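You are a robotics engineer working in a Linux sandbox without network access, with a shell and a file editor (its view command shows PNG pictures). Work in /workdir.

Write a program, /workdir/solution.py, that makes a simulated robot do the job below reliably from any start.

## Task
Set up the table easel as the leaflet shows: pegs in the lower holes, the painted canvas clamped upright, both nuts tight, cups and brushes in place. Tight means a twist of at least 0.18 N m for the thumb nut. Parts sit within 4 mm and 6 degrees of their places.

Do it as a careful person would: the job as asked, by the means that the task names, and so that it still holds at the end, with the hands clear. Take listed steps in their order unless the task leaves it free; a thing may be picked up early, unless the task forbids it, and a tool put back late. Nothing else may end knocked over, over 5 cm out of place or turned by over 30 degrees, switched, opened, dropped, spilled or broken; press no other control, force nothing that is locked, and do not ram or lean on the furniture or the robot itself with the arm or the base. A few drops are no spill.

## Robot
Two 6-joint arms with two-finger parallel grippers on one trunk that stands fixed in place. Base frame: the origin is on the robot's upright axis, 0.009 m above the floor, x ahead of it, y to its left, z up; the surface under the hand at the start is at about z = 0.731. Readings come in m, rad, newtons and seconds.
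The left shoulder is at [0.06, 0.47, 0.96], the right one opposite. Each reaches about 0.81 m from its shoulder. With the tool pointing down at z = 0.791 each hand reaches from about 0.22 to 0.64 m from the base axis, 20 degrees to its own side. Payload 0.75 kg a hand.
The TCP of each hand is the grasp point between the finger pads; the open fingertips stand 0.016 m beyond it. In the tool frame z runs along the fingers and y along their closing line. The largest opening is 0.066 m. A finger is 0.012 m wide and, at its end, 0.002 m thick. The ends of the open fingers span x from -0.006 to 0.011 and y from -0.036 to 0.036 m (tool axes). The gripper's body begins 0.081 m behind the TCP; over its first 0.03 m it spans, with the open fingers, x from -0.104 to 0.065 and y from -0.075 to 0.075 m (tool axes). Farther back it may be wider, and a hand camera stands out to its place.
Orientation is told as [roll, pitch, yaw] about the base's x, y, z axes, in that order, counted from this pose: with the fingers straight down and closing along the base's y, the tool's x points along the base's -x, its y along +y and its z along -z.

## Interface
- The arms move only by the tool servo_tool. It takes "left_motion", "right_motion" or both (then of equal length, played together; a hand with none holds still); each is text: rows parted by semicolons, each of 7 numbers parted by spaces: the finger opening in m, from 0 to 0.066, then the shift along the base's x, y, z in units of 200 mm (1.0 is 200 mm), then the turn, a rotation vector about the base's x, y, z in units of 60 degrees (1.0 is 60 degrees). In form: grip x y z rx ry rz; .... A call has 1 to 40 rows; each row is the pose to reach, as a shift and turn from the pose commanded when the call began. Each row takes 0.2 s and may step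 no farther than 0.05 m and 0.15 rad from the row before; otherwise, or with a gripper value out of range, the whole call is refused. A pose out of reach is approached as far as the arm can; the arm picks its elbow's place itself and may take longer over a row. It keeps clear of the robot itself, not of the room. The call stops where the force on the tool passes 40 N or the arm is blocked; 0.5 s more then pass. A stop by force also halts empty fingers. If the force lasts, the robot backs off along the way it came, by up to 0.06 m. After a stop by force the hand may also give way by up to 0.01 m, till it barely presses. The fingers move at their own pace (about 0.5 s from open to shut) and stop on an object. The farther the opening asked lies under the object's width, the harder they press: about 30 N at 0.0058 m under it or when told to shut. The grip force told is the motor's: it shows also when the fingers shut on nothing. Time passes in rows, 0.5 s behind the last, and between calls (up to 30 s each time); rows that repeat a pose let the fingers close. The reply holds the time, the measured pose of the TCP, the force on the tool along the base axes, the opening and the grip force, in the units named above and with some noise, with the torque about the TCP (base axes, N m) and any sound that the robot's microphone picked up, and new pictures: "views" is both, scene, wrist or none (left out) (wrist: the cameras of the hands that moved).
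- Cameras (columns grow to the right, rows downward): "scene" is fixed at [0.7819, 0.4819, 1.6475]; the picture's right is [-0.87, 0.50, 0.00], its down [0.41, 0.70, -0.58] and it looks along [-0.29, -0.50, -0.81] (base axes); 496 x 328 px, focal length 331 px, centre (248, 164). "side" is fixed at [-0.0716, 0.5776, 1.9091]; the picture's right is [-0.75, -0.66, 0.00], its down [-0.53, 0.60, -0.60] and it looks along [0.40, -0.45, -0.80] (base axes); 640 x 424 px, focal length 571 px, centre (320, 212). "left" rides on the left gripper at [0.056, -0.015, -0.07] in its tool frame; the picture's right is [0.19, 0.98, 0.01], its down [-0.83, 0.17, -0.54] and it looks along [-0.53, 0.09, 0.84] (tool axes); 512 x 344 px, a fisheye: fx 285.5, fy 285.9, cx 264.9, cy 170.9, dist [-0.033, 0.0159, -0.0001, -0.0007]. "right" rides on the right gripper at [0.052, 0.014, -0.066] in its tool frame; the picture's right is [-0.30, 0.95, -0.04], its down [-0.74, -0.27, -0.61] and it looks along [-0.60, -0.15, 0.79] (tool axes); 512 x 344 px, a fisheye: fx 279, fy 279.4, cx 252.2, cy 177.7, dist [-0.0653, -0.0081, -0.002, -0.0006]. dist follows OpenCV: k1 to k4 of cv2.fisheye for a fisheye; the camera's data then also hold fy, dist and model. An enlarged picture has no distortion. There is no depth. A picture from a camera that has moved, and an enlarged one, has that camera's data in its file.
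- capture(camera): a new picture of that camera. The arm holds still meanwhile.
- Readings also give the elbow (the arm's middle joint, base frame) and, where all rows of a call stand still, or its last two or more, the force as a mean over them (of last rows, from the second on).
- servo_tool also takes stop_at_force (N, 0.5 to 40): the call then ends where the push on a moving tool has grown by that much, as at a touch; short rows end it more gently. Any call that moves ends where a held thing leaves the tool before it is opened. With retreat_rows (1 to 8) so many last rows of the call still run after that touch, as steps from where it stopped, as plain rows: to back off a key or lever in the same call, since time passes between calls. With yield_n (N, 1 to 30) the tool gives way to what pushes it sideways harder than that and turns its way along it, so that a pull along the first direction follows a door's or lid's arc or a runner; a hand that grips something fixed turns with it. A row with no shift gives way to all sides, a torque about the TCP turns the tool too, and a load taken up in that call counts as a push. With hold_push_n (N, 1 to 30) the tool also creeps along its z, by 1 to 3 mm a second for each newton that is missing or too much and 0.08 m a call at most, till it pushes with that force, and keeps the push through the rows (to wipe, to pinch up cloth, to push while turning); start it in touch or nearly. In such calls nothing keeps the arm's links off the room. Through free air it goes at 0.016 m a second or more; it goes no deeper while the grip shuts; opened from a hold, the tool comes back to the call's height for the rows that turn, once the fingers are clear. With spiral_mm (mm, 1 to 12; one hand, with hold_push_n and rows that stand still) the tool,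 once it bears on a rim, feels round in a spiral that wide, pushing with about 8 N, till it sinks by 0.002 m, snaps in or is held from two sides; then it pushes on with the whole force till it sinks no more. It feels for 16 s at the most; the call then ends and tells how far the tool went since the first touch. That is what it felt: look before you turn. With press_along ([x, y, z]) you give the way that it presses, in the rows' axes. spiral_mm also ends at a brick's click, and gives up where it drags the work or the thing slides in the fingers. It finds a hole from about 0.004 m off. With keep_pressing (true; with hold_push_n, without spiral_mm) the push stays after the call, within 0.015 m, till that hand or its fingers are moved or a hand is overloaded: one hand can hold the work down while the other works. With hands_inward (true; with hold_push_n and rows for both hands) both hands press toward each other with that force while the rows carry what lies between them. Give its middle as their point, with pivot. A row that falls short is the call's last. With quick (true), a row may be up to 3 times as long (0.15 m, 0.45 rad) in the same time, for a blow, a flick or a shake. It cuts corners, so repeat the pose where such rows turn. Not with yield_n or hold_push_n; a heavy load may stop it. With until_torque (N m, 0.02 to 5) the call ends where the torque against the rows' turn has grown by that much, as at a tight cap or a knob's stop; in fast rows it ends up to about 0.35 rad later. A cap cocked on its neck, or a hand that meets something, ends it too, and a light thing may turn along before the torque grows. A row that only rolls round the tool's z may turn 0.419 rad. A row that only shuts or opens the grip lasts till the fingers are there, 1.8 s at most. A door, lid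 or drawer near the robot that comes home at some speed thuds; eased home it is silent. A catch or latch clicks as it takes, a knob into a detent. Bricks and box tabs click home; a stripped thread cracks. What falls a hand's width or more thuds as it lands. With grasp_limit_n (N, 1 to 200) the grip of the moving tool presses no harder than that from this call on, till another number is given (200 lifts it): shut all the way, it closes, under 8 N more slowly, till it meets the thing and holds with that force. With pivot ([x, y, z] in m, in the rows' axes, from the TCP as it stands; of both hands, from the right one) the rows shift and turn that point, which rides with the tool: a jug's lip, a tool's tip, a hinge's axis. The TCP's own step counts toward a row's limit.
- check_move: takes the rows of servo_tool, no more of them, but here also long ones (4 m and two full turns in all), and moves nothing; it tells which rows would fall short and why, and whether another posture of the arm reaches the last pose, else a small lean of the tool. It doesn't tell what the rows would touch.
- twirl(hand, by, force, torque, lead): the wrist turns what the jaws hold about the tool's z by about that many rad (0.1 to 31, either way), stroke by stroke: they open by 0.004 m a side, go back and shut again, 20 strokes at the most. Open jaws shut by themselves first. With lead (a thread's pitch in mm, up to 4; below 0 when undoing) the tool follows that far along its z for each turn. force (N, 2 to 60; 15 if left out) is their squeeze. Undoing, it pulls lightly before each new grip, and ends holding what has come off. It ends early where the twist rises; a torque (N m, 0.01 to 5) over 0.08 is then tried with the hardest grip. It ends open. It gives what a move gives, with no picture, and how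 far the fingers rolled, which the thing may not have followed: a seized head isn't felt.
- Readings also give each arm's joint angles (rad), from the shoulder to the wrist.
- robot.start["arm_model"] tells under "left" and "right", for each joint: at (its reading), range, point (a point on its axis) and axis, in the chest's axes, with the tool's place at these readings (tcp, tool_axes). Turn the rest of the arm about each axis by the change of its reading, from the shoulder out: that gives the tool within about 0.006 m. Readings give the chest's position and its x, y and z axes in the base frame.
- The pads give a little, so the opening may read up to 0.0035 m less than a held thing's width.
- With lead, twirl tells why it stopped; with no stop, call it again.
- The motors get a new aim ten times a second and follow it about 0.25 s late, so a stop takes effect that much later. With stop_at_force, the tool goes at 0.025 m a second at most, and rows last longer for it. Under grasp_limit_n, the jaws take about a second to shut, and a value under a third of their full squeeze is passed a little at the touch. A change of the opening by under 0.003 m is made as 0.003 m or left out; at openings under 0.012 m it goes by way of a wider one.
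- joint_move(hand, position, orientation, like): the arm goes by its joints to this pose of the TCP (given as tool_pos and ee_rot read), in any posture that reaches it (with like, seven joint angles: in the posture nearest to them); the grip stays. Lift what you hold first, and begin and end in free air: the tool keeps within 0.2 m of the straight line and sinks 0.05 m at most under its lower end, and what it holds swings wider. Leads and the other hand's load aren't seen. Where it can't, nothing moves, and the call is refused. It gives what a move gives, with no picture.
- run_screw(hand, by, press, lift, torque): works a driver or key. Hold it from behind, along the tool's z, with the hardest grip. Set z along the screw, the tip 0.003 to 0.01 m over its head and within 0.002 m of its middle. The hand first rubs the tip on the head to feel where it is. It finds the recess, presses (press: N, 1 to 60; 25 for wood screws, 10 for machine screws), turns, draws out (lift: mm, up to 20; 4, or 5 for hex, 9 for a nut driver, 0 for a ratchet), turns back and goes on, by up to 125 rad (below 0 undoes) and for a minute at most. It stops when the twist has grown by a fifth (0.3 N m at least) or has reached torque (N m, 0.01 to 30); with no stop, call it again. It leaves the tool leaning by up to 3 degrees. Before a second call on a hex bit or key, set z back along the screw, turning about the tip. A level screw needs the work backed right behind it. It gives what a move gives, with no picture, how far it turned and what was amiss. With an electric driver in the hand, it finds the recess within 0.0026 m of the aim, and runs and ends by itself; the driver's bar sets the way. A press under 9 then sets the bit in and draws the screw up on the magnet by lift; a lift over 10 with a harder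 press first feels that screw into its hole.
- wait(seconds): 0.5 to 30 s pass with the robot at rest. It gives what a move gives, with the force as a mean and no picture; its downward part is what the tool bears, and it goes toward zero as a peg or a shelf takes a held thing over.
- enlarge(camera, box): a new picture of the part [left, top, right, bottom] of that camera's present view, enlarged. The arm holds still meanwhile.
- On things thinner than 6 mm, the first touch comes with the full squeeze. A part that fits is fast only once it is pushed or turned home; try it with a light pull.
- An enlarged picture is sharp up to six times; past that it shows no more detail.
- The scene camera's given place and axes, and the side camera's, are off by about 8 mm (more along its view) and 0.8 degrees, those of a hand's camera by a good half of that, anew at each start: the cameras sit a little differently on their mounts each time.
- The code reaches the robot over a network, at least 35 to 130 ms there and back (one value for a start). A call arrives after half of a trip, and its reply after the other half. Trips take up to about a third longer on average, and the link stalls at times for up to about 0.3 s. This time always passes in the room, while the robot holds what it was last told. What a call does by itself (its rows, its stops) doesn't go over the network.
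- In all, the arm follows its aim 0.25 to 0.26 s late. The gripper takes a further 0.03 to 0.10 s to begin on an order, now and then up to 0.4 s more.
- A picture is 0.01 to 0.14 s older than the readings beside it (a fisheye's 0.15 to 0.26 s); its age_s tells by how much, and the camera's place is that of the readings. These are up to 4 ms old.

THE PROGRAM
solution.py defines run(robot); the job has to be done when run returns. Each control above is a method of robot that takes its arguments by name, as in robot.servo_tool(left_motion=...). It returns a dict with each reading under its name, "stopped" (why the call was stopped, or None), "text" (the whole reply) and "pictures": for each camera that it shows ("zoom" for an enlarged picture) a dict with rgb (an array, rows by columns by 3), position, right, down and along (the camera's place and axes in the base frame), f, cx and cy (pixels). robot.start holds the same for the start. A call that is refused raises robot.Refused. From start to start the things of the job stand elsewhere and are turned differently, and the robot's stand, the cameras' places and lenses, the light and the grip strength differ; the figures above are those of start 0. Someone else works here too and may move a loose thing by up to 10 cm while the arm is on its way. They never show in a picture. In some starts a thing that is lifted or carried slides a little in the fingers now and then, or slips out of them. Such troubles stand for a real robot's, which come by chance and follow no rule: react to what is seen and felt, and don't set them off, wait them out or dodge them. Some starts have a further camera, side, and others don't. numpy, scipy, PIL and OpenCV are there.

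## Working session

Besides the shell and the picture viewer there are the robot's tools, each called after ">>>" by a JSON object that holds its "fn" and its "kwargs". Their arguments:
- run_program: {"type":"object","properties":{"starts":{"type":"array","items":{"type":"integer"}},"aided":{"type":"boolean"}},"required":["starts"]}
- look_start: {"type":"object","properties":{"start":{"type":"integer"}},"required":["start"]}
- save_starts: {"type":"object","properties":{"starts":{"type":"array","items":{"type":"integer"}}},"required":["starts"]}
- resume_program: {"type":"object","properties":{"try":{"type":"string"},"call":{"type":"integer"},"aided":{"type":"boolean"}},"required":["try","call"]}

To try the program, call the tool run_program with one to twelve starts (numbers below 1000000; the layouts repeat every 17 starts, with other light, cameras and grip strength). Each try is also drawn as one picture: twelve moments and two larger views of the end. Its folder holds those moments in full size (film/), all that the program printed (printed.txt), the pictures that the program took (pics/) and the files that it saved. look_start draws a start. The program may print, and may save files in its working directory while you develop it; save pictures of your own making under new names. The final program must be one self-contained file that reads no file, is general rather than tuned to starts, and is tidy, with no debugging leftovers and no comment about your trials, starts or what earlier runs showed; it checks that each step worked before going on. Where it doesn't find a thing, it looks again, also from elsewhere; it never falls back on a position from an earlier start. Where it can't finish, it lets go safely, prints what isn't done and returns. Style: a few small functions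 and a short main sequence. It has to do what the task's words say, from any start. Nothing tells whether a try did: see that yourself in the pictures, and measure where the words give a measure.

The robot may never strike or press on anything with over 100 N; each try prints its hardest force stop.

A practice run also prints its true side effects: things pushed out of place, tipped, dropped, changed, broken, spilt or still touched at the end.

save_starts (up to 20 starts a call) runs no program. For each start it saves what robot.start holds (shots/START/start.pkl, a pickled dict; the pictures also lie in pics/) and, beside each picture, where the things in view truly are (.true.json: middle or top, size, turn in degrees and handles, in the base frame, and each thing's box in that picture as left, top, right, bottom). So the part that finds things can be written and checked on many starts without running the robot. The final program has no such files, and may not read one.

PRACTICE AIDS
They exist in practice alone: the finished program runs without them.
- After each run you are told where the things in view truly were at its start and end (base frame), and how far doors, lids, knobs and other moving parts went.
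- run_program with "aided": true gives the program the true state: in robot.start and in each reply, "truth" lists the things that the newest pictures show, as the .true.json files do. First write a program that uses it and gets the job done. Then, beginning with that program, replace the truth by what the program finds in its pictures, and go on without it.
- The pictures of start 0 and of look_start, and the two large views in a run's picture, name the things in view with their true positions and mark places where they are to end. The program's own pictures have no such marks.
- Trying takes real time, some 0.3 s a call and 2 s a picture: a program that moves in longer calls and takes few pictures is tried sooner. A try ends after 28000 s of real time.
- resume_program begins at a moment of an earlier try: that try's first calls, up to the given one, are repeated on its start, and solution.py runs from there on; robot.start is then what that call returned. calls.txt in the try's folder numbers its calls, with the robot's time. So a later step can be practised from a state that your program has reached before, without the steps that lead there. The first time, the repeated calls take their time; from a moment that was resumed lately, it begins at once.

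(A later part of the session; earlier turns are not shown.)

```bash
cd /workdir && cat src/e_plan.py src/ee_grips.py
```

```text
# ---------------------------------------------------------------- keeping clear

class Thing:
    """Something in the room. It goes along with its holder: a hand, or the part it is fitted to."""

    def __init__(self, name, shape, at):
        self.name, self.shape, self.holder, self.local = name, shape, None, at

    @property
    def pose(self):
        return self.holder.pose @ self.local if self.holder else self.local

    @pose.setter
    def pose(self, at):
        self.local = inverse(self.holder.pose) @ at if self.holder else at

    def pass_to(self, holder):
        at, self.holder = self.pose, holder
        self.pose = at

    def corners(self, margin=0.006):
        signs = np.array([(x, y, z) for x in (-1, 1) for y in (-1, 1) for z in (-1, 1)])
        points = np.vstack([carry(middle, signs * half) for middle, half, _ in self.shape.boxes])
        return carry(self.pose, np.where(signs < 0, points.min(0) - margin, points.max(0) + margin))


def beads(*strings):
    """Spheres (x, y, z, radius) strung between pairs of spheres given in mm."""
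    spheres = []
    for first, last in strings:
        count = int(norm(np.subtract(last, first)[:3]) / (first[3] + last[3]) * 2.2) + 2
        spheres.append(np.linspace(first, last, count if first != last else 1))
    return np.vstack(spheres) * MM


FOREARM_BEADS = beads(((0, 0, 0, 45), (0, 0, 170, 30)))
FORK_BEADS = beads(((0, 0, -95, 42), (0, 0, -55, 46)), ((0, 0, 0, 40),) * 2)
WRIST_BEADS = beads(((0, 0, 28, 40), (0, 0, 55, 40)))
PALM_BEADS = beads(((-22, 0, -113, 23), (-2, 0, -113, 23)), ((-9, -67, -86, 14), (-9, 67, -86, 14)),
                   ((9, -67, -86, 14), (9, 67, -86, 14)), ((-30, 0, -93, 11),) * 2, ((22, -15, -94, 11), (22, 15, -94, 11)),
                   ((-73, -12, -121, 16), (-73, 12, -121, 16)), ((-96, -13, -110, 16), (-96, 13, -110, 16)))
FINGER_BEADS = beads(((-4, 1.5, 13.5, 2.8), (-16, 11, -28, 10)), ((7, 1.5, 13.5, 2.8), (16, 11, -28, 10)),
                     ((1.5, 1.5, 13.5, 2.8),) * 2, ((-16, 15, -42, 14), (18, 15, -42, 14)), ((-10, 16, -62, 15), (10, 16, -62, 15)))


def hand_beads(arm, opening):
    finger = FINGER_BEADS + (0, opening / 2, 0, 0)
    camera = np.r_[arm.told_mount[:3, 3] - Z * 14 * MM, 13 * MM]
    return np.vstack([PALM_BEADS, camera, finger, finger * (1, -1, 1, 1)])


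def shape_beads(shape):
    """Spheres that fill a shape."""
    spheres = []
    for middle, half, _ in shape.boxes:
        radius = max(half.min(), 4 * MM)
        spans = [np.linspace(-1, 1, int(np.ceil(h / radius))) * max(h - radius, 0) for h in half]
        centres = carry(middle, np.stack(np.meshgrid(*spans), -1).reshape(-1, 3))
        spheres.append(np.c_[centres, np.full(len(centres), 1.3 * radius)])
    return np.vstack(spheres)


def placed(spheres, poses):
    centres = spheres[:, :3] @ np.swapaxes(poses[..., :3, :3], -1, -2) + poses[..., None, :3, 3]
    return np.concatenate([centres, np.broadcast_to(spheres[:, 3:], centres.shape[:-1] + (1,))], -1)


def arm_beads(arm, joints, hand):
    return np.concatenate([placed(spheres, poses) for spheres, poses in
                           zip((FOREARM_BEADS, FORK_BEADS, WRIST_BEADS, hand), links(joints, arm.shoulder))], -2)


class Obstacles:
    """Boxes and spheres to keep clear of."""

    def __init__(self, things, spheres=np.zeros((0, 4))):
        boxes = [(thing.pose @ middle, half) for thing in things for middle, half, _ in thing.shape.boxes]
        self.frames = np.array([inverse(middle)[:3] for middle, _ in boxes], np.float32)
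        self.halves = np.array([half for _, half in boxes], np.float32)
        self.spheres = spheres

    def gap(self, spheres):
        """The least distance to any obstacle, for each set of spheres."""
        flat = spheres.reshape(-1, 4).astype(np.float32)
        centres, squares = flat[:, :3].T.copy(), np.ones(len(flat), np.float32)
        for frame, half in zip(self.frames, self.halves):
            beyond = np.maximum(abs(frame[:, :3] @ centres + frame[:, 3:]) - half[:, None], 0)
            squares = np.minimum(squares, (beyond * beyond).sum(0))
        nearest = np.sqrt(squares)
        if len(self.spheres):
            nearest = np.minimum(nearest, (cdist(flat[:, :3], self.spheres[:, :3]) - self.spheres[:, 3]).min(1))
        return (nearest - flat[:, 3]).reshape(spheres.shape[:-1]).min(-1)


def route(arm, goal, obstacles, hand, margin=0.02):
    """A short list of joint values by which the arm gets to the goal without touching anything."""
    start, chance = arm.joints, np.random.default_rng(0)
    ends = np.array([start, goal])
    end_gaps, end_tools = obstacles.gap(arm_beads(arm, ends, hand)), arm.tool_at(ends)[:, :3, 3]

    def free(a, b):
        joints = np.linspace(a, b, int(abs(b - a).max() / 0.03) + 2)
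        away = norm(arm.tool_at(joints)[:, None, :3, 3] - end_tools)
        needed = np.minimum(margin, (end_gaps - 0.002 + 0.12 * away).min(1))
        return (obstacles.gap(arm_beads(arm, joints, hand)) >= needed).all()

    if free(start, goal):
        return [goal]
    trees = [[start]], [[goal]]
    for attempt in range(1500):
        spread = 0.15 + attempt / 700
        guess = start + (goal - start) * chance.uniform(-0.1, 1.1) + spread * chance.normal(size=6) * (0.6, 0.6, 0.6, 1, 1, 1)
        guess = np.clip(guess - (0, 0.8 * spread, 0, 0, 0, 0), LOWEST, HIGHEST)
        grown = []
        for tree in trees:
            nearest = sorted(tree, key=lambda path: norm(path[-1] - guess))[0]
            path = next((p + [guess] for p in (tree[0], nearest) if free(p[-1], guess)), None)
            if path:
                tree.append(path)
                grown.append(path)
        if len(grown) == 2:
            return grown[0][1:] + grown[1][-2::-1]
    return None


def facing(direction, hint):
    """Axes whose z is the direction and whose x is as near to the hint as it can be."""
    z = unit(direction)
    y = unit(np.cross(z, hint))
    return np.stack([np.cross(y, z), y, z], -1)


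def sighting_pose(arm, eye, target, spin=0.0):
    """The tool's pose at which its camera stands at the eye and sees the target past the fingers."""
    tool = hinge(2, spin)
    tool[..., :3, :3] = facing(np.subtract(target, eye), (-1, 0, -0.2)) @ tool[..., :3, :3] @ FREE_SIGHT.T
    tool[..., :3, 3] = eye - tool[..., :3, :3] @ arm.mount[:3, 3]
    return tool


def box_around(view, points, least=90):
    """The square of a picture that holds these points."""
    pixels = np.clip(view.pixels(points), 0, view.size)
    side = np.clip(np.ptp(pixels, axis=0).max() + 12, least, view.size.min())
    corner = np.clip((pixels.min(0) + pixels.max(0) - side) / 2, 0, view.size - side)
    return np.r_[corner, corner + side]


# ---------------------------------------------------------------- choosing grips

PAD = np.array([1.5, 0, 13]) * MM       # where the fingers bear on a thing, in the tool's frame
STAND_OFF = pose(-Z * 0.04)
ROOM = 0.016                            # how much wider than a thing the fingers open for it


class Grip:
    """A way to hold a part: the tool's pose in the part's frame, the width held and how awkward it is."""

    def __init__(self, tool, width, cost):
        self.tool, self.width, self.cost = tool, width, cost
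        self.opening = min(width + ROOM, WIDE_OPEN)


def pinches(point, across, width, cost=0.0, deep=0.0, slant_cost=0.0, step=12):
    """Grips from all round on one spot of a part (mm). Slant is the tool's angle to the part's z."""
    grips = []
    for slant in np.arange(-180, 180, step) * DEG:
        along = turn(across * slant) @ (-Z if across[2] == 0 else X)
        for side in (across, -across):
            axes = np.stack([np.cross(side, along), side, along], 1)
            tool = pose(np.array(point) * MM - axes @ (PAD - Z * deep * MM), axes)
            grips.append(Grip(tool, width * MM, cost + slant_cost * abs(slant)))
    return grips


def rail_grips(end, width, height):
    return [grip for x, cost in ((-end, 0.3), (-56, 0.3), (-30, 0.1), (0, 0), (30, 0.1), (56, 0.3), (end, 0.3))
            for grip in pinches((x, 0, height), Y, width, cost)]


def brush_grips(height):
    return [grip for z in (35, height - 46, height - 21) for grip in pinches((0, 0, z), Y, 12, z / 150, 4)]


GRIPS = {
    "upright": [grip for z in (70, 115, 160) for across, width in ((X, 17.8), (Y, 13.8))
                for grip in pinches((0, 0, z), across, width, z / 150)],
    "cross rail": rail_grips(78, 28, 9),
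    "ledge": rail_grips(78, 48, 9),
    "clamp": rail_grips(78, 44.8, 11),
    "head rail": rail_grips(70, 21.8, 8.7),
    "peg": [grip for z in (26, 29) for grip in pinches((0, 0, z), Y, 14, z / 30, 2, 0.6)],
    "canvas": [grip for x, z in ((-62, 88), (-36, 88), (0, 88), (36, 88), (62, 88), (-62, 50), (62, 50), (-62, 12), (62, 12))
               for grip in pinches((x, 0, z), Y, 12, abs(x) / 300, step=10)],
    "nut": pinches((0, 0, 10), Y, 26.2, slant_cost=0.3, step=6),
    "cup": pinches((0, 0, 27), Y, 33.6, deep=3, slant_cost=0.3),
    "yellow brush": brush_grips(101),
    "green brush": brush_grips(111),
    "blue brush": brush_grips(121),
}
RAILS = ("cross rail", "ledge", "clamp", "head rail")
LOOKS_ALIKE = {"upright": 2, "cross rail": 2, "head rail": 2, "ledge": 1, "clamp": 1, "canvas": 1}


def spins(name):
    """The turns about a part's z that leave it as it was."""
    count = LOOKS_ALIKE.get(name, 24)
    return hinge(2, np.arange(count) * 2 * np.pi / count)


def padded(hand):
    """The hand with some room round it, the more the farther from the fingertips."""
    return hand + np.outer(np.clip(0.06 * (PAD[2] - hand[:, 2]), 0, 0.005), (0, 0, 0, 1))


def usable_grips(arm, name):
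    part = Obstacles([Thing(name, SHAPES[name], np.eye(4))])
    return [grip for grip in GRIPS[name] if part.gap(placed(padded(hand_beads(arm, grip.opening)), grip.tool)) > 2 * MM]


def strain(arm, tools, obstacles, opening):
    """How awkward each series of tool poses (last axis) is: infinite if out of reach or too near to something."""
    joints = arm.solve(tools)
    spare = leeway(joints).min(-1)
    fine = (spare > 0.03) & (abs(np.diff(joints, axis=-2)).max((-1, -2)) < 1.2)
    gap = obstacles.gap(arm_beads(arm, joints[fine], padded(hand_beads(arm, opening)))).min(-1, initial=1)
    costs = np.full(spare.shape, np.inf)
    costs[fine] = np.where(gap > 1 * MM, 0.1 / (spare[fine] + 0.05) + 1 * MM / (abs(gap) + 1 * MM), np.inf)
    return costs


def best_poses(arm, grips, choices, extra, leave, obstacles):
    """For each grip the least cost of holding the part at one of its choices of pose, and that pose.

    leave holds the shifts by which the part comes or goes."""
    at = choices @ np.array([grip.tool for grip in grips])[:, None]
    series = np.stack([at @ STAND_OFF, at] + [pose(shift) @ at for shift in leave], 2)
    costs = strain(arm, series, obstacles, max(grip.opening for grip in grips)) + extra
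    best = costs.argmin(1)
    return costs.min(1), np.broadcast_to(choices, at.shape)[np.arange(len(grips)), best]


def pick_costs(arm, grips, part, obstacles):
    """A rail that lies too far off may be taken askew."""
    skews = np.array([0, -15, 15, -28, 28] if part.name in RAILS else [0]) * DEG
    choices = np.array([[nudged(at, np.r_[0, 0, 0, Z * skew], carry(at @ grip.tool, PAD))
                         for at in part.pose @ spins(part.name) for skew in skews] for grip in grips])
    outmost = np.array([[abs(carry(grip.tool, PAD)[0]) > 0.065] for grip in grips])
    return best_poses(arm, grips, choices, np.resize(abs(skews), choices.shape[1]) * (15 + 30 * outmost), [Z * 0.04], obstacles)


def place_costs(arm, grips, seat, obstacles):
    leave = [seat.pose[:3, :3] @ seat.hover * share for share in (0.5, 1)]
    choices = np.array([seat.pose @ pose(axes=turn(X * lean)) @ spin for spin in spins(seat.name) for lean in seat.leans])
    return best_poses(arm, grips, choices[None], np.resize(3 * np.abs(seat.leans), len(choices)), leave, obstacles)


def meetings(arms, grips, name, place):
    """The pairs of grips with which both hands can hold the part at a place: both indices, cost, the part's pose."""
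    poses = np.tile(np.eye(4), (400, 1, 1))
    poses[:, :3, :3] = Rotation.random(len(poses), 0).as_matrix()
    poses[:, :3, 3] = place - poses[:, :3, :3] @ shape_beads(SHAPES[name])[:, :3].mean(0)
    costs, hands = [], []
    for arm, own in zip(arms, grips):
        tools = np.array([grip.tool for grip in own])
        joints = arm.solve(poses @ tools[:, None])
        spare = np.minimum(leeway(joints), 1.9 - abs(joints[..., 3]))
        raised = (poses @ tools[:, None])[..., 2, 2] > 0.3
        costs.append(np.where((spare > 0.2) & ~raised, 0.1 / abs(spare), np.inf).astype(np.float32))
        hands.append([placed(np.vstack([padded(hand_beads(arm, grip.opening)), WRIST_BEADS - (0, 0, HAND, 0)]), grip.tool)
                      for grip in own])
    pairs, right_hands = [], np.array(hands[1])
    for i, left_hand in enumerate(hands[0]):
        both = costs[0][i] + costs[1]
        near = np.flatnonzero(np.isfinite(both.min(1)))
        pairs += [(i, len(hands[0]) + j, both[j].min() + 0.015 / gap, poses[both[j].argmin()])
                  for j, gap in zip(near, Obstacles([], left_hand).gap(right_hands[near])) if gap > 0.012]
    return pairs


class Plan:
    """For every grip of either hand, what it costs to get the part from there to its seat, and the next move.

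    A move is a place, or the index of the other hand's grip, with the part's pose there."""

    def __init__(self, bench, part, seat):
        self.arms, self.obstacles = bench.arms, bench.round_about(part)
        self.grips = [usable_grips(arm, part.name) for arm in self.arms]
        for arm, own in zip(self.arms, self.grips):
            if part.holder is arm:
                own.append(Grip(inverse(part.local), float(arm.reading("width")), np.inf))
        self.holds = [(arm, grip) for arm, own in zip(self.arms, self.grips) for grip in own]
        self.awkward = np.array([grip.cost for _, grip in self.holds])
        if part.holder in self.arms:
            start = np.where(np.isinf(self.awkward), 0, np.inf)
        else:
            start, self.picks = self.for_all(pick_costs, part)
            start += self.awkward
        self.rest, self.moves = np.full(len(start), np.inf), {}
        self.add_place(seat, 0)
        onward = self.rest + self.awkward
        for stand in bench.stands(part.name):
            self.add_place(stand, 2 + (self.for_all(pick_costs, stand)[0] + onward).min())
        if (start + self.rest).min() > 3.5:
            self.add_handovers(part.name, np.array([0.3, 0, bench.floor + 0.38]))
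        self.first = (start + self.rest).argmin()
        self.cost = (start + self.rest).min()

    def for_all(self, costs_of, thing):
        each = [costs_of(arm, own, thing, self.obstacles) for arm, own in zip(self.arms, self.grips)]
        return [np.concatenate(column) for column in zip(*each)]

    def offer(self, hold, cost, move):
        if cost < self.rest[hold]:
            self.rest[hold], self.moves[hold] = cost, move

    def add_place(self, place, then):
        for hold, (cost, at) in enumerate(zip(*self.for_all(place_costs, place))):
            self.offer(hold, cost + then, (place, at))

    def add_handovers(self, name, where):
        pairs = meetings(self.arms, self.grips, name, where)
        for left, right, cost, at in pairs * 2:
            for giver, taker in ((left, right), (right, left)):
                self.offer(giver, 2 + cost + self.awkward[taker] + self.rest[taker], (taker, at))
```

```bash
cd /workdir && cat src/f_bench.py src/h_skills.py src/i_nuts.py
```

```text
# ---------------------------------------------------------------- the bench

class Trouble(Exception):
    """A step did not work out."""


TABLE_GUESS = 0.742
SURVEY = [((0.38, 0.15, 0.40), (0.47, 0.10)), ((0.36, 0.08, 0.42), (0.62, 0.03)), ((0.30, 0.12, 0.40), (0.30, 0.08)),
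          ((0.45, 0.30, 0.40), (0.62, 0.30)), ((0.38, 0.40, 0.40), (0.47, 0.42)), ((0.33, 0.42, 0.40), (0.30, 0.42))]


def slab(low, high):
    return Thing("furniture", Shape().solid(np.divide(low, MM), np.divide(high, MM)), np.eye(4))


class Seat(Thing):
    """Where a part goes on the base. It comes down its own z by depth (mm); mark is what it has to meet."""

    def __init__(self, name, base, at, depth, mark=BASE, play=2.5, leans=(0,), aside=0):
        super().__init__(name, SHAPES[name], at)
        self.holder, self.depth, self.mark, self.play, self.leans = base, depth * MM, mark, play * MM, np.array(leans) * DEG
        self.mark_name = "base" if mark is BASE else "upright"
        self.hover = np.array([0, -aside, depth + 14]) * MM


def mm(x, y, z, axes=None):
    return pose(np.array([x, y, z]) * MM, axes)


def leaflet_steps(base):
    feet = [socket @ mm(0, 0, SOCKET_FLOOR) for socket in SOCKETS]
    middle = feet[0] @ mm(60, 0, 0)
    posts = [Shape().join(SHAPES["upright"], foot) for foot in feet]
    both = Shape().join(posts[0], np.eye(4)).join(posts[1], np.eye(4))
    peg = mm(0, 9, PEG_HOLES[0], turn(X * 90 * DEG))
    return [*(Seat("upright", base, foot, 35.4, play=1.4) for foot in feet),
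            Seat("cross rail", base, middle @ mm(0, 0, 35.4), STUD_TIP - 35.4, both),
            *(Seat("peg", base, foot @ peg, 16, post, play=1.4) for foot, post in zip(feet, posts)),
            Seat("ledge", base, middle @ mm(0, -10, 65.5), STUD_TIP - 65.5, both),
            Seat("canvas", base, middle @ mm(0, -14, 78.5), 7, both, leans=(2, 6, 10), aside=10),
            Seat("clamp", base, middle @ mm(0, -6.5, 172.5), STUD_TIP - 172.5, both),
            Seat("head rail", base, middle @ mm(0, 0, SHOULDER), STUD_TIP - SHOULDER, both),
            *(Seat("nut", base, foot @ mm(0, 0, SHOULDER + 12), STUD_TIP - SHOULDER - 12, post) for foot, post in zip(feet, posts)),
            *(Seat("cup", base, mm(*place, PLATE - 10), 10, play=1.4) for place in CUP_PLACES),
            *(Seat(name, base, mm(*place, PLATE - 16), 16, play=1.4) for name, place in BRUSH_PLACES.items())]


class Bench:
    """Both arms and what is known of the things before them."""

    def __init__(self, robot):
        reply = dict(robot.start)
        self.arms = [Arm(robot, name, reply) for name in ("left", "right")]
        self.floor = TABLE_GUESS
        self.things = [slab((0.2, -1, 0), (1, 1, self.floor + 0.15)), slab((0.5, -1, 0), (1, 1, self.floor + 0.26))]
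        self.furniture = [slab((-0.3, -0.7, 0), (0.2, 0.7, 0.84))]
        self.base = None
        self.sightings = []
        self.chance = np.random.default_rng(0)

    def other(self, arm):
        return self.arms[arm is self.arms[0]]

    def hand(self, arm):
        """Spheres that fill the hand and what it holds."""
        loads = [placed(shape_beads(thing.shape), thing.local) for thing in self.things if thing.holder is arm]
        return np.vstack([hand_beads(arm, arm.opening)] + loads)

    def body(self, arm):
        return arm_beads(arm, arm.joints, hand_beads(arm, arm.reading("width")))

    def obstacles(self, arm):
        return Obstacles([thing for thing in self.things if thing.holder is not arm] + self.furniture, self.body(self.other(arm)))

    def round_about(self, part):
        return Obstacles([thing for thing in self.things if thing is not part] + self.furniture)

    def stands(self, name):
        """Places on the base where a small part can be set down to be taken anew."""
        if name == "peg":
            return [Seat(name, self.base, mm(*place, PLATE - 16), 16) for place in BRUSH_PLACES.values()]
        return [Seat(name, self.base, mm(0, y, PLATE), 0) for y in (-56, 56) if name in ("nut", "cup")]

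    def go(self, arm, joints):
        path = route(arm, joints, self.obstacles(arm), self.hand(arm))
        if path is None or not arm.travel(path):
            raise Trouble(f"the {arm.name} arm found no free way")

    def park(self, arm):
        joints = arm.solve(pose((0.27, 0.52 * arm.side, self.floor + 0.33), TOOL_DOWN))
        if abs(joints - arm.joints).max() > 0.3:
            self.go(arm, joints)

    def overview(self, arm):
        """Wide pictures of the arm's half of the table, from high up."""
        self.park(self.other(arm))
        views = []
        for eye, target in SURVEY:
            mirror, up = np.array([1, arm.side, 1]), Z * self.floor
            self.go(arm, arm.solve(sighting_pose(arm, eye * mirror + up, np.r_[target, 0] * mirror + up)))
            views.append(arm.picture())
        return views

    def zoom(self, arm, points):
        arm.lens.pose = arm.pose @ arm.mount
        view = arm.picture(box_around(arm.lens, points))
        for sphere in self.body(self.other(arm)):
            radius = 1.2 * view.focus[0] * sphere[3] / norm(sphere[:3] - view.pose[:3, 3])
            cv2.circle(view.free, np.clip(view.pixels(sphere[:3]), -9999, 9999).astype(int).tolist(), int(radius), 0, -1)
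        return view

    def look(self, arm, points, subjects=(), earlier=()):
        """An enlarged picture of some points, from a place with a free sight that differs from the earlier views'."""
        target, count = points.mean(0), 4000
        outward = unit(self.chance.normal(size=(count, 3)) + 0.8 * Z)
        eyes = target + outward * (self.chance.uniform(0.13, 0.22, (count, 1)) + 0.4 * norm(np.ptp(points, axis=0)))
        joints = arm.solve(sighting_pose(arm, eyes, target, self.chance.uniform(-np.pi, np.pi, count)))
        cost = norm((joints - arm.joints) * (1, 1, 1, 0.4, 0.5, 0.3)) + 8 * np.maximum(0.4 - outward[:, 2], 0)
        for view in earlier:
            cost += 4 * (outward @ unit(view.pose[:3, 3] - target)) ** 4
        near = np.flatnonzero(leeway(joints) > 0.08)
        near = near[cost[near].argsort()[:500]]
        near = near[self.obstacles(arm).gap(arm_beads(arm, joints[near], self.hand(arm))) > 0.025][:120]
        if not len(near):
            raise Trouble(f"the {arm.name} camera has no place to look from")
        rays = points[:, None] + np.geomspace(0.06, 1, 16)[:, None] * (eyes[near, None, None] - points[:, None])
        covers = Obstacles([thing for thing in self.things if thing not in subjects] + self.furniture, self.body(self.other(arm)))
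        hidden = (covers.gap(np.insert(rays, 3, 0, -1)) < 2 * MM).mean(1)
        self.go(arm, joints[near[(cost[near] + 6 * hidden).argmin()]])
        return self.zoom(arm, points)

    def look_twice(self, arm, points, subjects):
        first = self.look(arm, points, subjects)
        return [first, self.look(arm, points, subjects, [first])]

    def refit(self, thing, views, spread, about=None, reach=5 * MM, tries=1):
        """Fit a thing anew in some views, with the other things as what may hide it; from other guesses if need be."""
        covers = [(other.shape, other.pose) for other in self.things
                  if other is not thing and norm(other.pose[:3, 3] - thing.pose[:3, 3]) < 0.3]
        about = thing.pose if about is None else about
        best = Fit(views, thing.shape, thing.pose, spread, about, covers, reach, 0.5 * MM)
        for _ in range(tries - 1):
            if best.support > 0.72:
                break
            guess = about @ nudged(np.eye(4), self.chance.normal(size=6) * spread * 1.5) @ inverse(about) @ thing.pose
            fit = Fit(views, thing.shape, guess, spread, about, covers, 2 * reach, 0.5 * MM)
            fit = Fit(views, thing.shape, fit.pose, spread, about, covers, reach, 0.5 * MM)
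            if fit.support > best.support + 0.05:
                best = fit
        return best

    def register(self, views, seat, part):
        """Shift the views' cameras so that each sees the seat's mark just where the model has it."""
        covers = [(thing.shape, thing.pose) for thing in self.things if thing is part or thing.name != seat.mark_name]
        for view in views:
            fit = Fit([view], seat.mark, self.base.pose, [0.002, 0.002, 0.0005] + [1e-4] * 3, view.pose, covers, 4 * MM)
            if fit.support > 0.4:
                view.pose = shifted(view.pose, self.base.pose[:3, 3] - fit.pose[:3, 3])

    def find_base(self, arm):
        """Make sure where the base stands now."""
        on_table = [0.005, 0.005, 1e-5, 1e-5, 1e-5, 0.03]
        for attempt in range(3):
            view = self.look(arm, self.base.corners(0.02 + 0.04 * attempt) * (1, 1, 0) + Z * (self.floor + 0.03), [self.base])
            fit = self.refit(self.base, [view], on_table)
            if fit.support < 0.6:
                found = search_base(view, self.base.pose[:3, 3], 0.13, yaw_of(self.base.pose) + np.arange(-30, 31, 2) * DEG)
                self.base.pose = flat_pose(*found.pose[:2, 3], self.base.pose[2, 3], yaw_of(found.pose))
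                fit = self.refit(self.base, [view], on_table)
            if fit.support > 0.6:
                self.base.pose = fit.pose
                return
        raise Trouble("the base is not to be seen")

    def sight_base(self, view, span):
        """Fit the base in a view and keep the result for the calibration."""
        fit = search_base(view, self.base.pose[:3, 3], span, yaw_of(self.base.pose) + np.arange(-6, 7, 2) * DEG)
        if fit.support > 0.65 and fit.count > 450:
            self.sightings.append((view, inverse(view.pose) @ fit.pose, fit.knowledge))

    def calibrate(self, views):
        self.base.pose = calibrate(self.arms, self.sightings, self.base.pose)
        self.floor = self.base.pose[2, 3] - FEET * MM
        for view in views + [sighting[0] for sighting in self.sightings]:
            view.pose = view.arm.camera_for(view.told_joints)

    def varied_postures(self, arm, count):
        """Postures that differ as much as they can and all show the base."""
        chance, target = np.random.default_rng(1), carry(self.base.pose, (0, 0, 0.03))
        tools = [sighting_pose(arm, target + unit(chance.normal(size=3) * 0.8 + Z) * chance.uniform(0.28, 0.33),
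                               target + self.base.pose[:3, 0] * chance.uniform(-0.04, 0.04), chance.uniform(-np.pi, np.pi))
                 for _ in range(1500)]
        joints = arm.solve([tool for tool in tools if tool[2, 2] < -0.3])
        joints = joints[leeway(joints) > 0.1]
        joints = joints[self.obstacles(arm).gap(arm_beads(arm, joints, self.hand(arm))) > 0.04]
        chosen, weights = [arm.joints], (2, 2, 2, 1, 1.5, 0.5)
        for _ in range(count):
            chosen.append(joints[cdist(joints * weights, np.array(chosen) * weights).min(1).argmax()])
        return sorted(chosen[1:], key=lambda q: q[5])

    def survey(self):
        views = self.overview(self.arms[0]) + self.overview(self.arms[1])
        fit = max((search_base(view, np.array([0.45, 0, self.floor]), 0.3, np.arange(0, 360, 3) * DEG)
                   for view in views[::len(SURVEY)]), key=lambda fit: fit.support * min(fit.count, 700))
        self.base = Thing("base", BASE, fit.pose)
        for view in views:
            self.sight_base(view, 0.06)
        self.calibrate(views)
        corners = np.array([(x, y, 0.02) for x in (-0.15, 0.15) for y in (-0.08, 0.08)])
        for arm in self.arms[::-1]:
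            self.park(self.other(arm))
            for joints in self.varied_postures(arm, 5):
                self.go(arm, joints)
                self.sight_base(self.zoom(arm, carry(self.base.pose, corners)), 0.03)
                self.calibrate(views)
        return views


# ---------------------------------------------------------------- handling

LOOSE = [0.005] * 3 + [0.05, 0.05, 0.15]
IN_HAND = [0.003, 0.001, 0.003, 0.003, 0.15, 0.003]
SHIFT_ONLY = [0.002] * 3 + [0.002] * 3
GRIP_FORCE = {"cup": 15, "canvas": 25}


def round_point(centre, radius):
    return centre + np.vstack([np.eye(3), -np.eye(3)]) * radius


def update(bench, part, views, spread, about=None, reach=5 * MM):
    fit = bench.refit(part, views, spread, about, reach, tries=8)
    if fit.support < 0.45:
        raise Trouble(f"the {part.name} is not where it should be")
    part.pose = fit.pose


def inspect(bench, arm, part):
    update(bench, part, bench.look_twice(arm, part.corners(0.012), [part]), LOOSE)


def holds(arm, width):
    return width - 0.005 < arm.reading("width") < width + 0.01


def take(bench, arm, part, grip, at):
    """Close the fingers on a part. at is the pose that it has in this grip."""
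    turned = inverse(part.pose) @ at
    arm.opening = grip.opening
    bench.go(arm, arm.solve(at @ grip.tool @ STAND_OFF))
    update(bench, part, [bench.zoom(arm, part.corners(0.012))], SHIFT_ONLY)
    goal = part.pose @ turned @ grip.tool
    arm.slide(shifted(goal @ pose(-Z * 0.004), Z * MM))
    arm.settle(goal, goal[:3, 2], PAD, 0.8 * MM, tries=4)
    arm.grip(0, grasp_limit_n=GRIP_FORCE.get(part.name, 200))
    if not holds(arm, grip.width):
        let_go(arm, grip.opening)
        raise Trouble(f"the fingers missed the {part.name}")
    giver = part.holder
    part.holder, part.local = arm, inverse(grip.tool)
    if giver in bench.arms:
        let_go(giver)
    else:
        arm.slide(shifted(goal, Z * 0.04))


def let_go(arm, opening=None):
    arm.relax()
    arm.grip(opening or min(float(arm.reading("width")) + ROOM, WIDE_OPEN))
    arm.slide(arm.pose @ STAND_OFF)


def check_hold(bench, arm, part):
    """See how the part sits in the fingers."""
    fit = bench.refit(part, [arm.picture()], IN_HAND, arm.pose @ pose(PAD), 7 * MM)
    if fit.support > 0.6:
        part.pose = fit.pose


def line_up(bench, arm, part, seat, at):
    """Bring the part before its seat, and let the other hand's camera measure the one against the other."""
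    other = bench.other(arm)
    at = inverse(bench.base.pose) @ at
    bench.find_base(other)
    at = bench.base.pose @ at
    bench.park(other)
    bench.go(arm, arm.solve(shifted(at, seat.pose[:3, :3] @ seat.hover) @ inverse(part.local)))
    mouth = seat.pose @ pose(Z * (seat.depth + 0.008))
    points = np.vstack([round_point(carry(mouth, (x, 0, 0)), 0.028) for x in ((-0.06, 0.06) if part.name in RAILS + ("canvas",) else (0,))])
    views = bench.look_twice(other, points, [part] + [thing for thing in bench.things if thing.name == seat.mark_name])
    update(bench, part, views + [arm.picture()], IN_HAND, arm.pose @ pose(PAD))
    bench.register(views, seat, part)
    update(bench, part, views, SHIFT_ONLY, reach=3 * MM)
    bench.park(other)
    return at


class Descent:
    """A held part's way into its seat. Places are told in the seat's axes, from where the part is to end."""

    def __init__(self, arm, part, seat, at):
        self.arm, self.part, self.seat, self.at = arm, part, seat, at
        self.axes = seat.pose[:3, :3]

    @property
    def place(self):
        return (self.part.pose[:3, 3] - self.at[:3, 3]) @ self.axes

    def tool(self, aside, height):
        return shifted(self.at, self.axes @ np.r_[aside, height]) @ inverse(self.part.local)

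    def move(self, aside, height, force=0, step=0.004):
        self.arm.bear(-self.axes[:, 2] * force, self.part.pose[:3, 3])
        self.arm.slide(self.tool(aside, height), step)
        return self.place[2]

    def poise(self, aside, height):
        self.move(aside, height + 4 * MM)
        self.arm.settle(self.tool(aside, height), -self.axes[:, 2], self.part.local[:3, 3], 0.45 * self.seat.play)

    def sink(self, aside, force=0):
        """Go down in stages for as long as the part follows. Tells whether it got to the bottom."""
        while self.place[2] > -1 * MM:
            before = self.place[2]
            stage = 0.016 if 0.02 < before < self.seat.depth - 0.03 else 0.007
            if before - self.move(aside, max(before - stage, -4 * MM), force) < 2 * MM:
                break
        return self.place[2] < 2.5 * MM

    def run(self):
        """Where the part catches, lift it a little and try to one side."""
        height = self.seat.depth
        for aside in search_pattern(self.seat.play, 13):
            self.poise(aside, height + 3 * MM)
            if self.sink(aside):
                return True
            height = self.place[2]
        return False


def search_pattern(step, count):
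    """Places in a plane: the middle, then round it."""
    rings = [(0, 0)] + [(1, angle) for angle in (0, 180, 120, 300, 240, 60)] + [(1.75, angle) for angle in range(30, 360, 60)]
    return [step * radius * np.array([np.cos(angle * DEG), np.sin(angle * DEG)]) for radius, angle in rings[:count]]


def lower(arm, part, seat, at):
    """Lead the part down into its seat."""
    if not Descent(arm, part, seat, at).run():
        raise Trouble(f"the {part.name} sticks")


def set_down(bench, arm, part, seat, at):
    at = line_up(bench, arm, part, seat, at)
    lower(arm, part, seat, at)
    part.pass_to(bench.base)
    let_go(arm)


def fetch(bench, part, seat):
    """Take the part, and pass it on or set it down and take it anew, till a hand holds it fit for its seat."""
    for _ in range(6):
        if part.holder not in bench.arms:
            arm = bench.arms[int(part.pose[1, 3] < 0)]
            bench.park(bench.other(arm))
            inspect(bench, arm, part)
        plan = Plan(bench, part, seat)
        if np.isinf(plan.cost):
            raise Trouble(f"no hand can get the {part.name} to its place")
        arm, grip = plan.holds[plan.first]
        goal, at = plan.moves[plan.first]
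        if part.holder is not arm:
            bench.park(bench.other(arm))
            take(bench, arm, part, grip, plan.picks[plan.first])
            check_hold(bench, arm, part)
        elif goal is seat:
            return arm, at
        elif isinstance(goal, Seat):
            set_down(bench, arm, part, goal, at)
        else:
            taker, grip = plan.holds[goal]
            bench.park(taker)
            bench.go(arm, arm.solve(at @ inverse(part.local)))
            inspect(bench, taker, part)
            take(bench, taker, part, grip, part.pose)
            bench.park(arm)
            check_hold(bench, taker, part)
    raise Trouble(f"the {part.name} won't sit right in the hand")


# ---------------------------------------------------------------- turning the nuts

def best_stroke(bench, nut):
    """The arm, and the tool's poses in the nut's frame, for a long clockwise stroke at a small slant."""
    obstacles, options = bench.round_about(nut), []
    for arm in bench.arms:
        for grip in usable_grips(arm, "nut"):
            tools = hinge(2, -np.arange(48) * 15 * DEG) @ grip.tool
            costs = strain(arm, nut.pose @ np.stack([tools, np.roll(tools, -1, 0)], 1)[:24], obstacles, grip.opening)
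            for first, count in np.ndindex(24, 13):
                worst = np.roll(costs, -first)[:count].max(initial=0)
                options.append((10 * grip.cost + worst + 12 / (count + 0.1), arm, tools[first:first + count + 1]))
    return min(options, key=lambda option: option[0])[1:]
```

```bash
cd /workdir && for f in tools/build.py tools/dev_common.py tools/dev_setup.py tools/dev_trace.py tools/go.sh tools/last.sh tools/lib.py tools/resume.py tools/sim.py tools/stack.py tools/truths.py tmp/e3.py tmp/e4.py tmp/e5.py tmp/s1.py; do echo "=== $f"; cat $f; done; ls runs | tail -20
```

```text
=== tools/build.py
# usage: build.py [dev files...]  -> solution.py = src/*.py + dev files
import sys,glob
def source(): return ''.join(open(f).read() for f in sorted(glob.glob('/workdir/src/*.py')))
if __name__=='__main__':
    s=source()+''.join('\n'+open(f).read() for f in sys.argv[1:])
    compile(s,'solution.py','exec');open('/workdir/solution.py','w').write(s);print(len(s.split('\n')),'lines')
=== tools/dev_common.py
import pickle
np.set_printoptions(precision=2, suppress=True, linewidth=190)
U6 = np.repeat([MM, DEG], 3)
LOG = open('log.txt', 'w')
def log(*a): print(*a, file=LOG, flush=True)
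def pack(v):
    return dict(rgb=v.rgb, pose=v.pose, focus=v.focus, centre=v.centre, dist=v.dist, arm=v.arm.name, opening=v.opening, told=v.told_joints, mount=v.arm.mount, told_mount=v.arm.told_mount)
def arm_state(a): return dict(offsets=a.offsets, shoulder=a.shoulder, mount=a.mount, aim=a.aim, way=a.way, opening=a.opening, lagv=(a.lag.values, a.lag.doubt), sure=a.sure)
=== tools/dev_setup.py
def true_pose(t): return flat_pose(*t['centre'][:2], t['foot_top_z'][0], t['yaw'] * DEG)
def kind_of(n): return {'easel upright':'upright','rest peg':'peg','picture ledge':'ledge','top clamp':'clamp','painted canvas':'canvas','dipper cup':'cup','thumb nut':'nut','easel base':'base'}.get(n,n.replace('stencil ',''))
class Counted:
    def __init__(s, robot, n=0): s.robot, s.n, s.start, s.talk = robot, n, robot.start, False
    def __getattr__(s, k):
        f = getattr(s.robot, k)
        if k == 'Refused': return f
        def call(**kw):
            s.n += 1; r = f(**kw)
            if r.get('stopped') or s.talk or 'sound' in r['text'].lower() or 'heard' in r['text'].lower(): log('CALL', s.n, k, r['text'][:r['text'].find('time_s')][:500], [(a, b) for a, b in r.items() if not a.startswith(('left_', 'right_', 'chest', 'pic', 'text', 'truth'))])
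            return r
        return call
def resumed(robot):
    R = Counted(robot, STATE['call'])
    R.start = dict(robot.start, pictures={n: R.capture(camera=n)['pictures'][n] for n in ('left', 'right')})
    R.start.update({k: v for k, v in R.wait(seconds=.5).items() if k != 'pictures'})
    b = MAIN(R)
    for a, s in zip(b.arms, STATE['arms']): a.__dict__.update(s)
    for a in b.arms:
        if hasattr(a, 'lagv'): a.lag.values, a.lag.doubt = a.lagv
    if 'things' in STATE:
        load_state(b, STATE)
    else:
        tr = STATE['truth']; W = shifted(STATE['base'], -Z * FEET * MM) @ inverse(true_pose(tr[0]))
        b.base = Thing('base', BASE, STATE['base']); b.floor = b.base.pose[2, 3] - FEET * MM
        b.things = [b.base] + [Thing(kind_of(t['name']), SHAPES[kind_of(t['name'])], W @ true_pose(t)) for t in tr[1:]]
        b.furniture += [slab((0.2, -1, 0), (1, 1, b.floor)), slab((max(t.pose[0, 3] for t in b.things if t.name == 'upright') + .05, -.2, 0), (1, .2, 1.02))]
    return b
def load_state(b, S):
    mk = lambda n, boxes, local: Thing(n, BASE if n == 'base' else SHAPES[n] if n in SHAPES else shape_of(boxes), local)
    b.things = [mk(n, bx, l) for n, bx, l, h in S['things']]; b.furniture = [mk(n, bx, l) for n, bx, l in S['furniture']]
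    for t, (n, bx, l, h) in zip(b.things, S['things']): t.holder = None if h is None else (b.arms + b.things)[h]
    b.base = b.things[0]; b.floor = S['floor']; b.__dict__.update(S.get('more', {}))
def shape_of(boxes): s = Shape(); s.boxes = boxes; return s
def save(b, tag):
    R = b.arms[0].robot
    pickle.dump(dict(call=R.n, arms=[arm_state(a) for a in b.arms], floor=b.floor, things=[(t.name, t.shape.boxes, t.local, (b.arms + b.things).index(t.holder) if t.holder else None) for t in b.things], furniture=[(t.name, t.shape.boxes, t.local) for t in b.furniture], more={k: getattr(b, k) for k in ('done',) if hasattr(b, k)}), open(f'state_{tag}.pkl', 'wb'))
    log('STATE', tag, 'call', R.n, 'time', b.arms[0].reply['time_s'])
SHOTS = [0]
def show(views, items, tag):
    ims = []
    for v in views:
        im = v.rgb[..., ::-1].copy(); im[v.free == 0] = im[v.free == 0] * .8 + (40, 0, 0)
        for sh, T in items:
            eye = carry(inverse(T), v.pose[:3, 3]); p = sh.outline(eye)[0]; p = p[~sh.hides(eye, p)]
            for u in v.pixels(carry(T, p)):
                if abs(u).max() < 3000: cv2.circle(im, tuple((u * 4).round().astype(int).tolist()), 3, (0, 255, 0), -1, cv2.LINE_AA, 2)
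        ims.append(cv2.resize(im, (im.shape[1] * 440 // im.shape[0], 440), interpolation=cv2.INTER_AREA))
    SHOTS[0] += 1; cv2.imwrite(f'v{SHOTS[0]:03d}_{tag}.jpg'.replace(' ', ''), np.hstack(ims))
=== tools/dev_trace.py
MAIN = Bench
def st(a, tag, ref=None):
    log(' ', tag, a.name[0], 't', a.reply['time_s'], 'F', a.reading('wrist_force'), 'w', round(a.reading('width') / MM, 1), 'g', a.reading('grasp_force'), '' if ref is None else twist_to(ref, a.pose) / U6)
_refit = Bench.refit
def refit(b, th, views, *a, **k):
    f = _refit(b, th, views, *a, **k); import sys
    tag = sys._getframe(2).f_code.co_name
    show(views, [(th.shape, f.pose)], tag + '_' + th.name)
    log(' ', SHOTS[0], tag, th.name, 'moved', twist_to(th.pose, f.pose) / U6, 'sup', round(f.support, 2), f.count); return f
Bench.refit = refit
_register = Bench.register
def register(b, views, seat, part):
    p = [v.pose[:3, 3].copy() for v in views]; _register(b, views, seat, part); show(views, [(seat.mark, b.base.pose)], 'register'); log(' ', SHOTS[0], 'register', [(v.pose[:3, 3] - q) / MM for v, q in zip(views, p)])
Bench.register = register
_plan = Plan.__init__
def plan_init(p, b, part, seat):
    _plan(p, b, part, seat); a, g = p.holds[p.first]; m = p.moves.get(p.first, [None])[0]
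    log('  plan', part.name, round(p.cost, 2), a.name, 'pad', carry(g.tool, PAD) / MM, 'z', g.tool[:3, 2], 'y', g.tool[:3, 1], 'seat' if m is seat else 'stand' if isinstance(m, Seat) else m)
Plan.__init__ = plan_init
WATCH = []
_sink = Descent.sink
def sink(d, aside, force=0):
    p = d.place / MM; r = _sink(d, aside, force); log('    sink', np.array(aside) / MM, force, p, '->', d.place / MM, twist_to(d.at, d.part.pose)[3:] @ d.axes / DEG, 'F', d.arm.reading('wrist_force') @ d.axes, 'w', round(d.arm.reading('width') / MM, 1), d.arm.reply['time_s']); return r
Descent.sink = sink
_lower = lower
def lower(arm, part, seat, at):
    save(BENCH[0], 'hover%d' % arm.robot.n); WATCH[:] = part, at
    try: return _lower(arm, part, seat, at)
    finally: WATCH[:] = []
BENCH = []
def verify(b, arm, part, seat):
    at = min(seat.pose @ spins(part.name), key=lambda p: norm(twist_to(p, part.pose)[3:])); part.pose = at
    inspect(b, arm, part); e = twist_to(np.eye(4), inverse(at) @ part.pose) / U6; log('VERIFY', part.name, e); print(part.name, e)
    if norm(e[:3]) < 3: part.pose = seat.pose
def steps(b, ks):
    BENCH[:] = [b]; S = leaflet_steps(b.base)
    for k in ks:
        seat = S[k]; log('STEP', k, seat.name)
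        part = min((t for t in b.things if t.name == seat.name and t.holder is not b.base), key=lambda t: norm(t.pose[:3, 3] - seat.pose[:3, 3]))
        arm, at = fetch(b, part, seat); set_down(b, arm, part, seat, at); verify(b, arm, part, seat); save(b, 'done%d' % k)
=== tools/go.sh
#!/bin/bash
# go.sh TRY tag "steps"
echo "KS = [$3]" > /workdir/tmp/ks.py
python /workdir/tools/resume.py $1 $2 tools/dev_trace.py tmp/ks.py ${4:-tmp/e5.py}
=== tools/last.sh
#!/bin/bash
cat $(ls -d /workdir/runs/* | tail -1)/log.txt | cut -c1-${1:-200}
=== tools/lib.py
import sys,glob,pickle,os
sys.path[:0]=['/workdir/tools']
for _f in sorted(glob.glob('/workdir/src/*.py')): exec(compile(open(_f).read(),_f,'exec'))
from mont import mont
np.set_printoptions(precision=2,suppress=True,linewidth=190)
U6=np.repeat([MM,DEG],3)
class FakeRobot:
    def __init__(s,start): s.start=start
def fake(n=0): return FakeRobot(pickle.load(open(f'/workdir/shots/{n}/start.pkl','rb')))
def draw(v,items,scale=1,mask=True):
    im=v.rgb[...,::-1].copy()
    if mask: im[v.free==0]=im[v.free==0]*.7+(60,0,0)
    im=cv2.resize(im,None,fx=scale,fy=scale,interpolation=cv2.INTER_CUBIC)
    for sh,T in items:
        eye=carry(inverse(T),v.pose[:3,3]);p=sh.outline(eye)[0];p=p[~sh.hides(eye,p)]
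        for u in v.pixels(carry(T,p)):
            if abs(u).max()<3000: cv2.circle(im,tuple(((u+.5)*scale*4-2).round().astype(int).tolist()),3,(0,255,0),-1,cv2.LINE_AA,2)
    return im
def true_pose(t): return flat_pose(*t['centre'][:2],t['foot_top_z'][0],t['yaw']*DEG)
def unpack(d):
    v=View(dict(rgb=d['rgb'],right=X,down=Y,along=Z,position=X,f=1,cx=0,cy=0));v.pose=d['pose'];v.focus=d['focus'];v.centre=d['centre'];v.dist=d['dist'];v.opening=d['opening'];v.told_joints=d['told'];v.name=d['arm'];v.mount=d['mount'];v.told_mount=d['told_mount']
    mask_fingers(v,d['mount']);return v
def kind_of(n): return {'easel upright':'upright','rest peg':'peg','picture ledge':'ledge','top clamp':'clamp','painted canvas':'canvas','dipper cup':'cup','thumb nut':'nut','easel base':'base'}.get(n,n.replace('stencil ',''))
=== tools/resume.py
# usage: resume.py TRYDIR tag devfile...   builds solution.py for resuming
import sys,pickle,subprocess,glob
sys.path.insert(0,'/workdir/tools')
from embed import embed
d=glob.glob(f'/workdir/runs/{sys.argv[1]}*')[0]
if sys.argv[2]=='survey':
    S=pickle.load(open(d+'/survey.pkl','rb')); S={k:S[k] for k in('base','arms','truth')}; S['call']=85
else: S=pickle.load(open(f'{d}/state_{sys.argv[2]}.pkl','rb'))
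embed(S); subprocess.run(['python','/workdir/tools/build.py','tools/dev_common.py','tmp/state.py','tools/dev_setup.py']+sys.argv[3:]); print('try',d.split('/')[-1],'call',S['call'])
=== tools/sim.py
# kinematics-only stand-in for the robot
exec(open('/workdir/tools/lib.py').read())
import truths
def log(*a): print(*a, flush=True)
exec(open('/workdir/tools/dev_setup.py').read())
class Sim:
    Refused = RuntimeError
    def __init__(s, n):
        s.start = fake(n).start; s.n = 0; s.t = 0; s.width = {}
        s.T = {h: pose(s.start[h + '_tool_pos'], Rotation.from_euler('xyz', s.start[h + '_ee_rot']).as_matrix() @ TOOL_DOWN) for h in ('left', 'right')}; s.w = dict(left=.066, right=.066)
    def reply(s):
        s.n += 1; r = dict(stopped=None, time_s=s.t)
        for h, T in s.T.items(): r.update({h + '_tool_pos': T[:3, 3], h + '_ee_rot': Rotation.from_matrix(T[:3, :3] @ TOOL_DOWN).as_euler('xyz'), h + '_width': s.w[h]})
        return r
    def servo_tool(s, **k):
        for h in s.T:
            if h + '_motion' in k:
                rows = np.array([r.split() for r in k[h + '_motion'].split(';')], float); d = rows[:, 1:] * np.repeat([.2, np.pi / 3], 3)
                Ts = [s.T[h]] + [nudged(s.T[h], x) for x in d]; st = np.array([twist_to(a, b) for a, b in zip(Ts, Ts[1:])])
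                assert len(rows) <= 40 and norm(st[:, :3]).max() < .05 and norm(st[:, 3:]).max() < .15, st
                s.T[h] = Ts[-1]; s.w[h] = rows[-1, 0] or s.width.get(h, 0); s.t += .5 + .2 * len(rows)
        return s.reply()
    def joint_move(s, hand, position, orientation, like=None):
        s.T[hand] = pose(position, Rotation.from_euler('xyz', orientation).as_matrix() @ TOOL_DOWN); s.t += .8; return s.reply()
    def wait(s, seconds): return s.reply()
Lag.__call__ = lambda s, j, w: np.zeros(6)
Lag.learn = lambda *a: None
class Blank:
    def __init__(s, a): s.pose = a.pose @ a.mount; s.arm = a
Arm.picture = lambda a, box=None: Blank(a)
Bench.zoom = lambda b, a, p: Blank(a)
class Good:
    def __init__(s, t): s.pose, s.support = t.pose, 1
Bench.refit = lambda b, t, *a, **k: Good(t)
Bench.register = lambda *a: None
_take = take
def take(bench, arm, part, grip, at): arm.robot.width[arm.name] = grip.width; return _take(bench, arm, part, grip, at)
_plan = Plan.__init__
def plan_init(p, b, part, seat):
    t = time.time(); _plan(p, b, part, seat); a, g = p.holds[p.first]; m = p.moves.get(p.first, [None])[0]
    if VERBOSE: log('  plan', part.name, round(p.cost, 2), a.name, 'pad', carry(g.tool, PAD) / MM, 'z', g.tool[:3, 2], 'y', g.tool[:3, 1], 'seat' if m is seat else 'stand' if isinstance(m, Seat) else m, round(time.time() - t, 1), 's')
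Plan.__init__ = plan_init
VERBOSE = True
def from_state(path):
    S = pickle.load(open(path, 'rb')); R = Sim(int(path.split('start')[1].split('/')[0]) % 17); b = Bench(R)
    for a, s in zip(b.arms, S['arms']): a.__dict__.update(s); R.T[a.name] = links(a.aim, a.told_shoulder)[-1]
    b.arms[0].reply.update(R.reply()); load_state(b, S); return b
=== tools/stack.py
# stack.py out.png width files... : vertical stack
import sys,cv2,numpy as np
W=int(sys.argv[1]); rows=[[]]; 
for f in sys.argv[2:]:
    im=cv2.imread(f); k=float(__import__('os').environ.get('K',1)); im=cv2.resize(im,None,fx=k,fy=k,interpolation=cv2.INTER_AREA)
    cv2.putText(im,f.split('/')[-1][:-4],(3,14),0,.5,(0,255,255),1)
    if sum(i.shape[1] for i in rows[-1])+im.shape[1]>W and rows[-1]: rows.append([])
    rows[-1].append(im[:,:W])
out=[]
for r in rows:
    h=max(i.shape[0] for i in r); x=np.hstack([np.pad(i,((0,h-i.shape[0]),(0,0),(0,0))) for i in r]); out.append(np.pad(x,((0,0),(0,W-x.shape[1]),(0,0))))
cv2.imwrite('/workdir/tmp/m.png',np.vstack(out))
=== tools/truths.py
import json,glob,pickle,sys
def things(s):
    out=[]
    for f in sorted(glob.glob(f'/workdir/shots/{s}/pics/*.true.json')):
        for t in json.load(open(f))['things']:
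            if not any(o['name']==t['name'] and o['centre']==t['centre'] for o in out): out.append(t)
    return out
if __name__=='__main__':
    for s in map(int,sys.argv[1:]):
        d=pickle.load(open(f'/workdir/shots/{s}/start.pkl','rb'))
        print('start',s,d['left_tool_pos'],d['right_tool_pos'],[(k,v['rgb'].shape[:2],v['f'],list(v['position'].round(2).tolist())) for k,v in d['pictures'].items() if k in('scene','side')])
        print('  '+'; '.join(f"{t['name'].split()[0][:5] if 'brush' in t['name'] or 'rail' in t['name'] else t['name'].split()[-1]} {t['centre'][0]*1000:.0f},{t['centre'][1]*1000:.0f},{t['foot_top_z'][0]*1000:.0f}-{t['foot_top_z'][1]*1000:.0f} y{t['yaw']:.0f}"+(f" T{t['tilt']}" if t['tilt'] else '') for t in things(s)))
=== tmp/e3.py
SAMPLES = []
def travel(self, path, step=0.04):
    before = self.joints if len(path) == 1 else path[-2]
    done = self.follow(path, step)
    SAMPLES.append((self.name, self.aim.copy(), self.told_joints(), path[-1] - before, done, self.reading('wrist_force'), self.reading('ft_torque')))
    return done
Arm.travel = travel
def run(robot):
    t0 = time.time()
    b = Bench(robot)
    for a in b.arms: a.aim = a.told_joints()
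    first = [a.aim.copy() for a in b.arms]
    views = b.survey()
    print('survey', round(time.time() - t0), 's; sightings', len(b.sightings))
    E = np.array([twist_to(b.base.pose, v.pose @ f) / U6 for v, f, k in b.sightings]); log(E)
    print('resid rms', np.sqrt((E ** 2).mean(0)))
    pickle.dump(dict(first=first, samples=SAMPLES, views=[pack(v) for v in views], sight=[(pack(v), f, k) for v, f, k in b.sightings], base=b.base.pose, arms=[arm_state(a) for a in b.arms], truth=robot.start.get('truth')), open('survey.pkl', 'wb'))
=== tmp/e4.py
def run(robot):
    b = resumed(robot); seat = leaflet_steps(b.base)[9]; nut = next(t for t in b.things if t.name == 'nut')
    p = carry(inverse(seat.pose), nut.pose[:3, 3]); nut.pose = seat.pose @ mm(0, 0, 7)
    A, tools = best_stroke(b, nut); nut.pose = seat.pose @ pose(p * (1, 1, 0))
    for k in range(8):
        path = A.solve(nut.pose @ tools)
        A.follow(path[::-1]); A.grip(0, grasp_limit_n=12)
        ok = A.follow(path[1:], .025, until_torque=.3)
        T, F = A.reading('ft_torque'), A.reading('wrist_force')
        log(k, ok, 'w', round(A.reading('width') / MM, 1), A.reading('grasp_force'), 'Tz', round(T @ A.pose[:3, 2], 3), 'Ta', round((T + np.cross(A.pose[:3, 3] - nut.pose[:3, 3], F)) @ nut.pose[:3, 2], 3), F, carry(inverse(seat.pose) @ A.pose, PAD) / MM, twist_to(nut.pose @ tools[0], A.pose)[3:] @ nut.pose[:3, :3] / DEG)
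        A.grip(.036)
        save(b, 'k%d' % k); v = A.picture(); f = b.refit(nut, [v], SHIFT_ONLY); log('   nut', carry(inverse(seat.pose), f.pose[:3, 3]) / MM)
        if not ok: break
    A.slide(A.pose @ pose(-Z * .02)); inspect(b, A, nut); log(carry(inverse(seat.pose), nut.pose[:3, 3]) / MM); save(b, 'done9')
=== tmp/e5.py
def run(robot):
    b = resumed(robot); S = leaflet_steps(b.base)
    for t in b.things:
        if t.holder is b.base: t.pose = min((s.pose for s in S if s.name == t.name), key=lambda p: norm(p[:3, 3] - t.pose[:3, 3]))
    try: steps(b, KS)
    except Trouble as e: import traceback; print(e, [f.name for f in traceback.extract_tb(e.__traceback__)]); save(b, 'trouble')
=== tmp/s1.py
exec(open('/workdir/tools/sim.py').read())
b=from_state('runs/028_start0/state_done5.pkl'); S=leaflet_steps(b.base)
for k in (6,7,8,9,11,12,13,14,15):
    seat=S[k]; part=min((t for t in b.things if t.name==seat.name and t.holder is not b.base),key=lambda t:norm(t.pose[:3,3]-seat.pose[:3,3]))
    t=time.time(); arm,at=fetch(b,part,seat); set_down(b,arm,part,seat,at); print(k,round(time.time()-t,1),arm.robot.n)
019_start0
020_start10
020_start12
020_start15
020_start2
020_start6
020_start7
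021_start0
022_start0
023_start0
024_start0
025_start0
026_start0
027_start0
028_start0
029_start0
030_start0
031_start0
032_start0
033_start0
```

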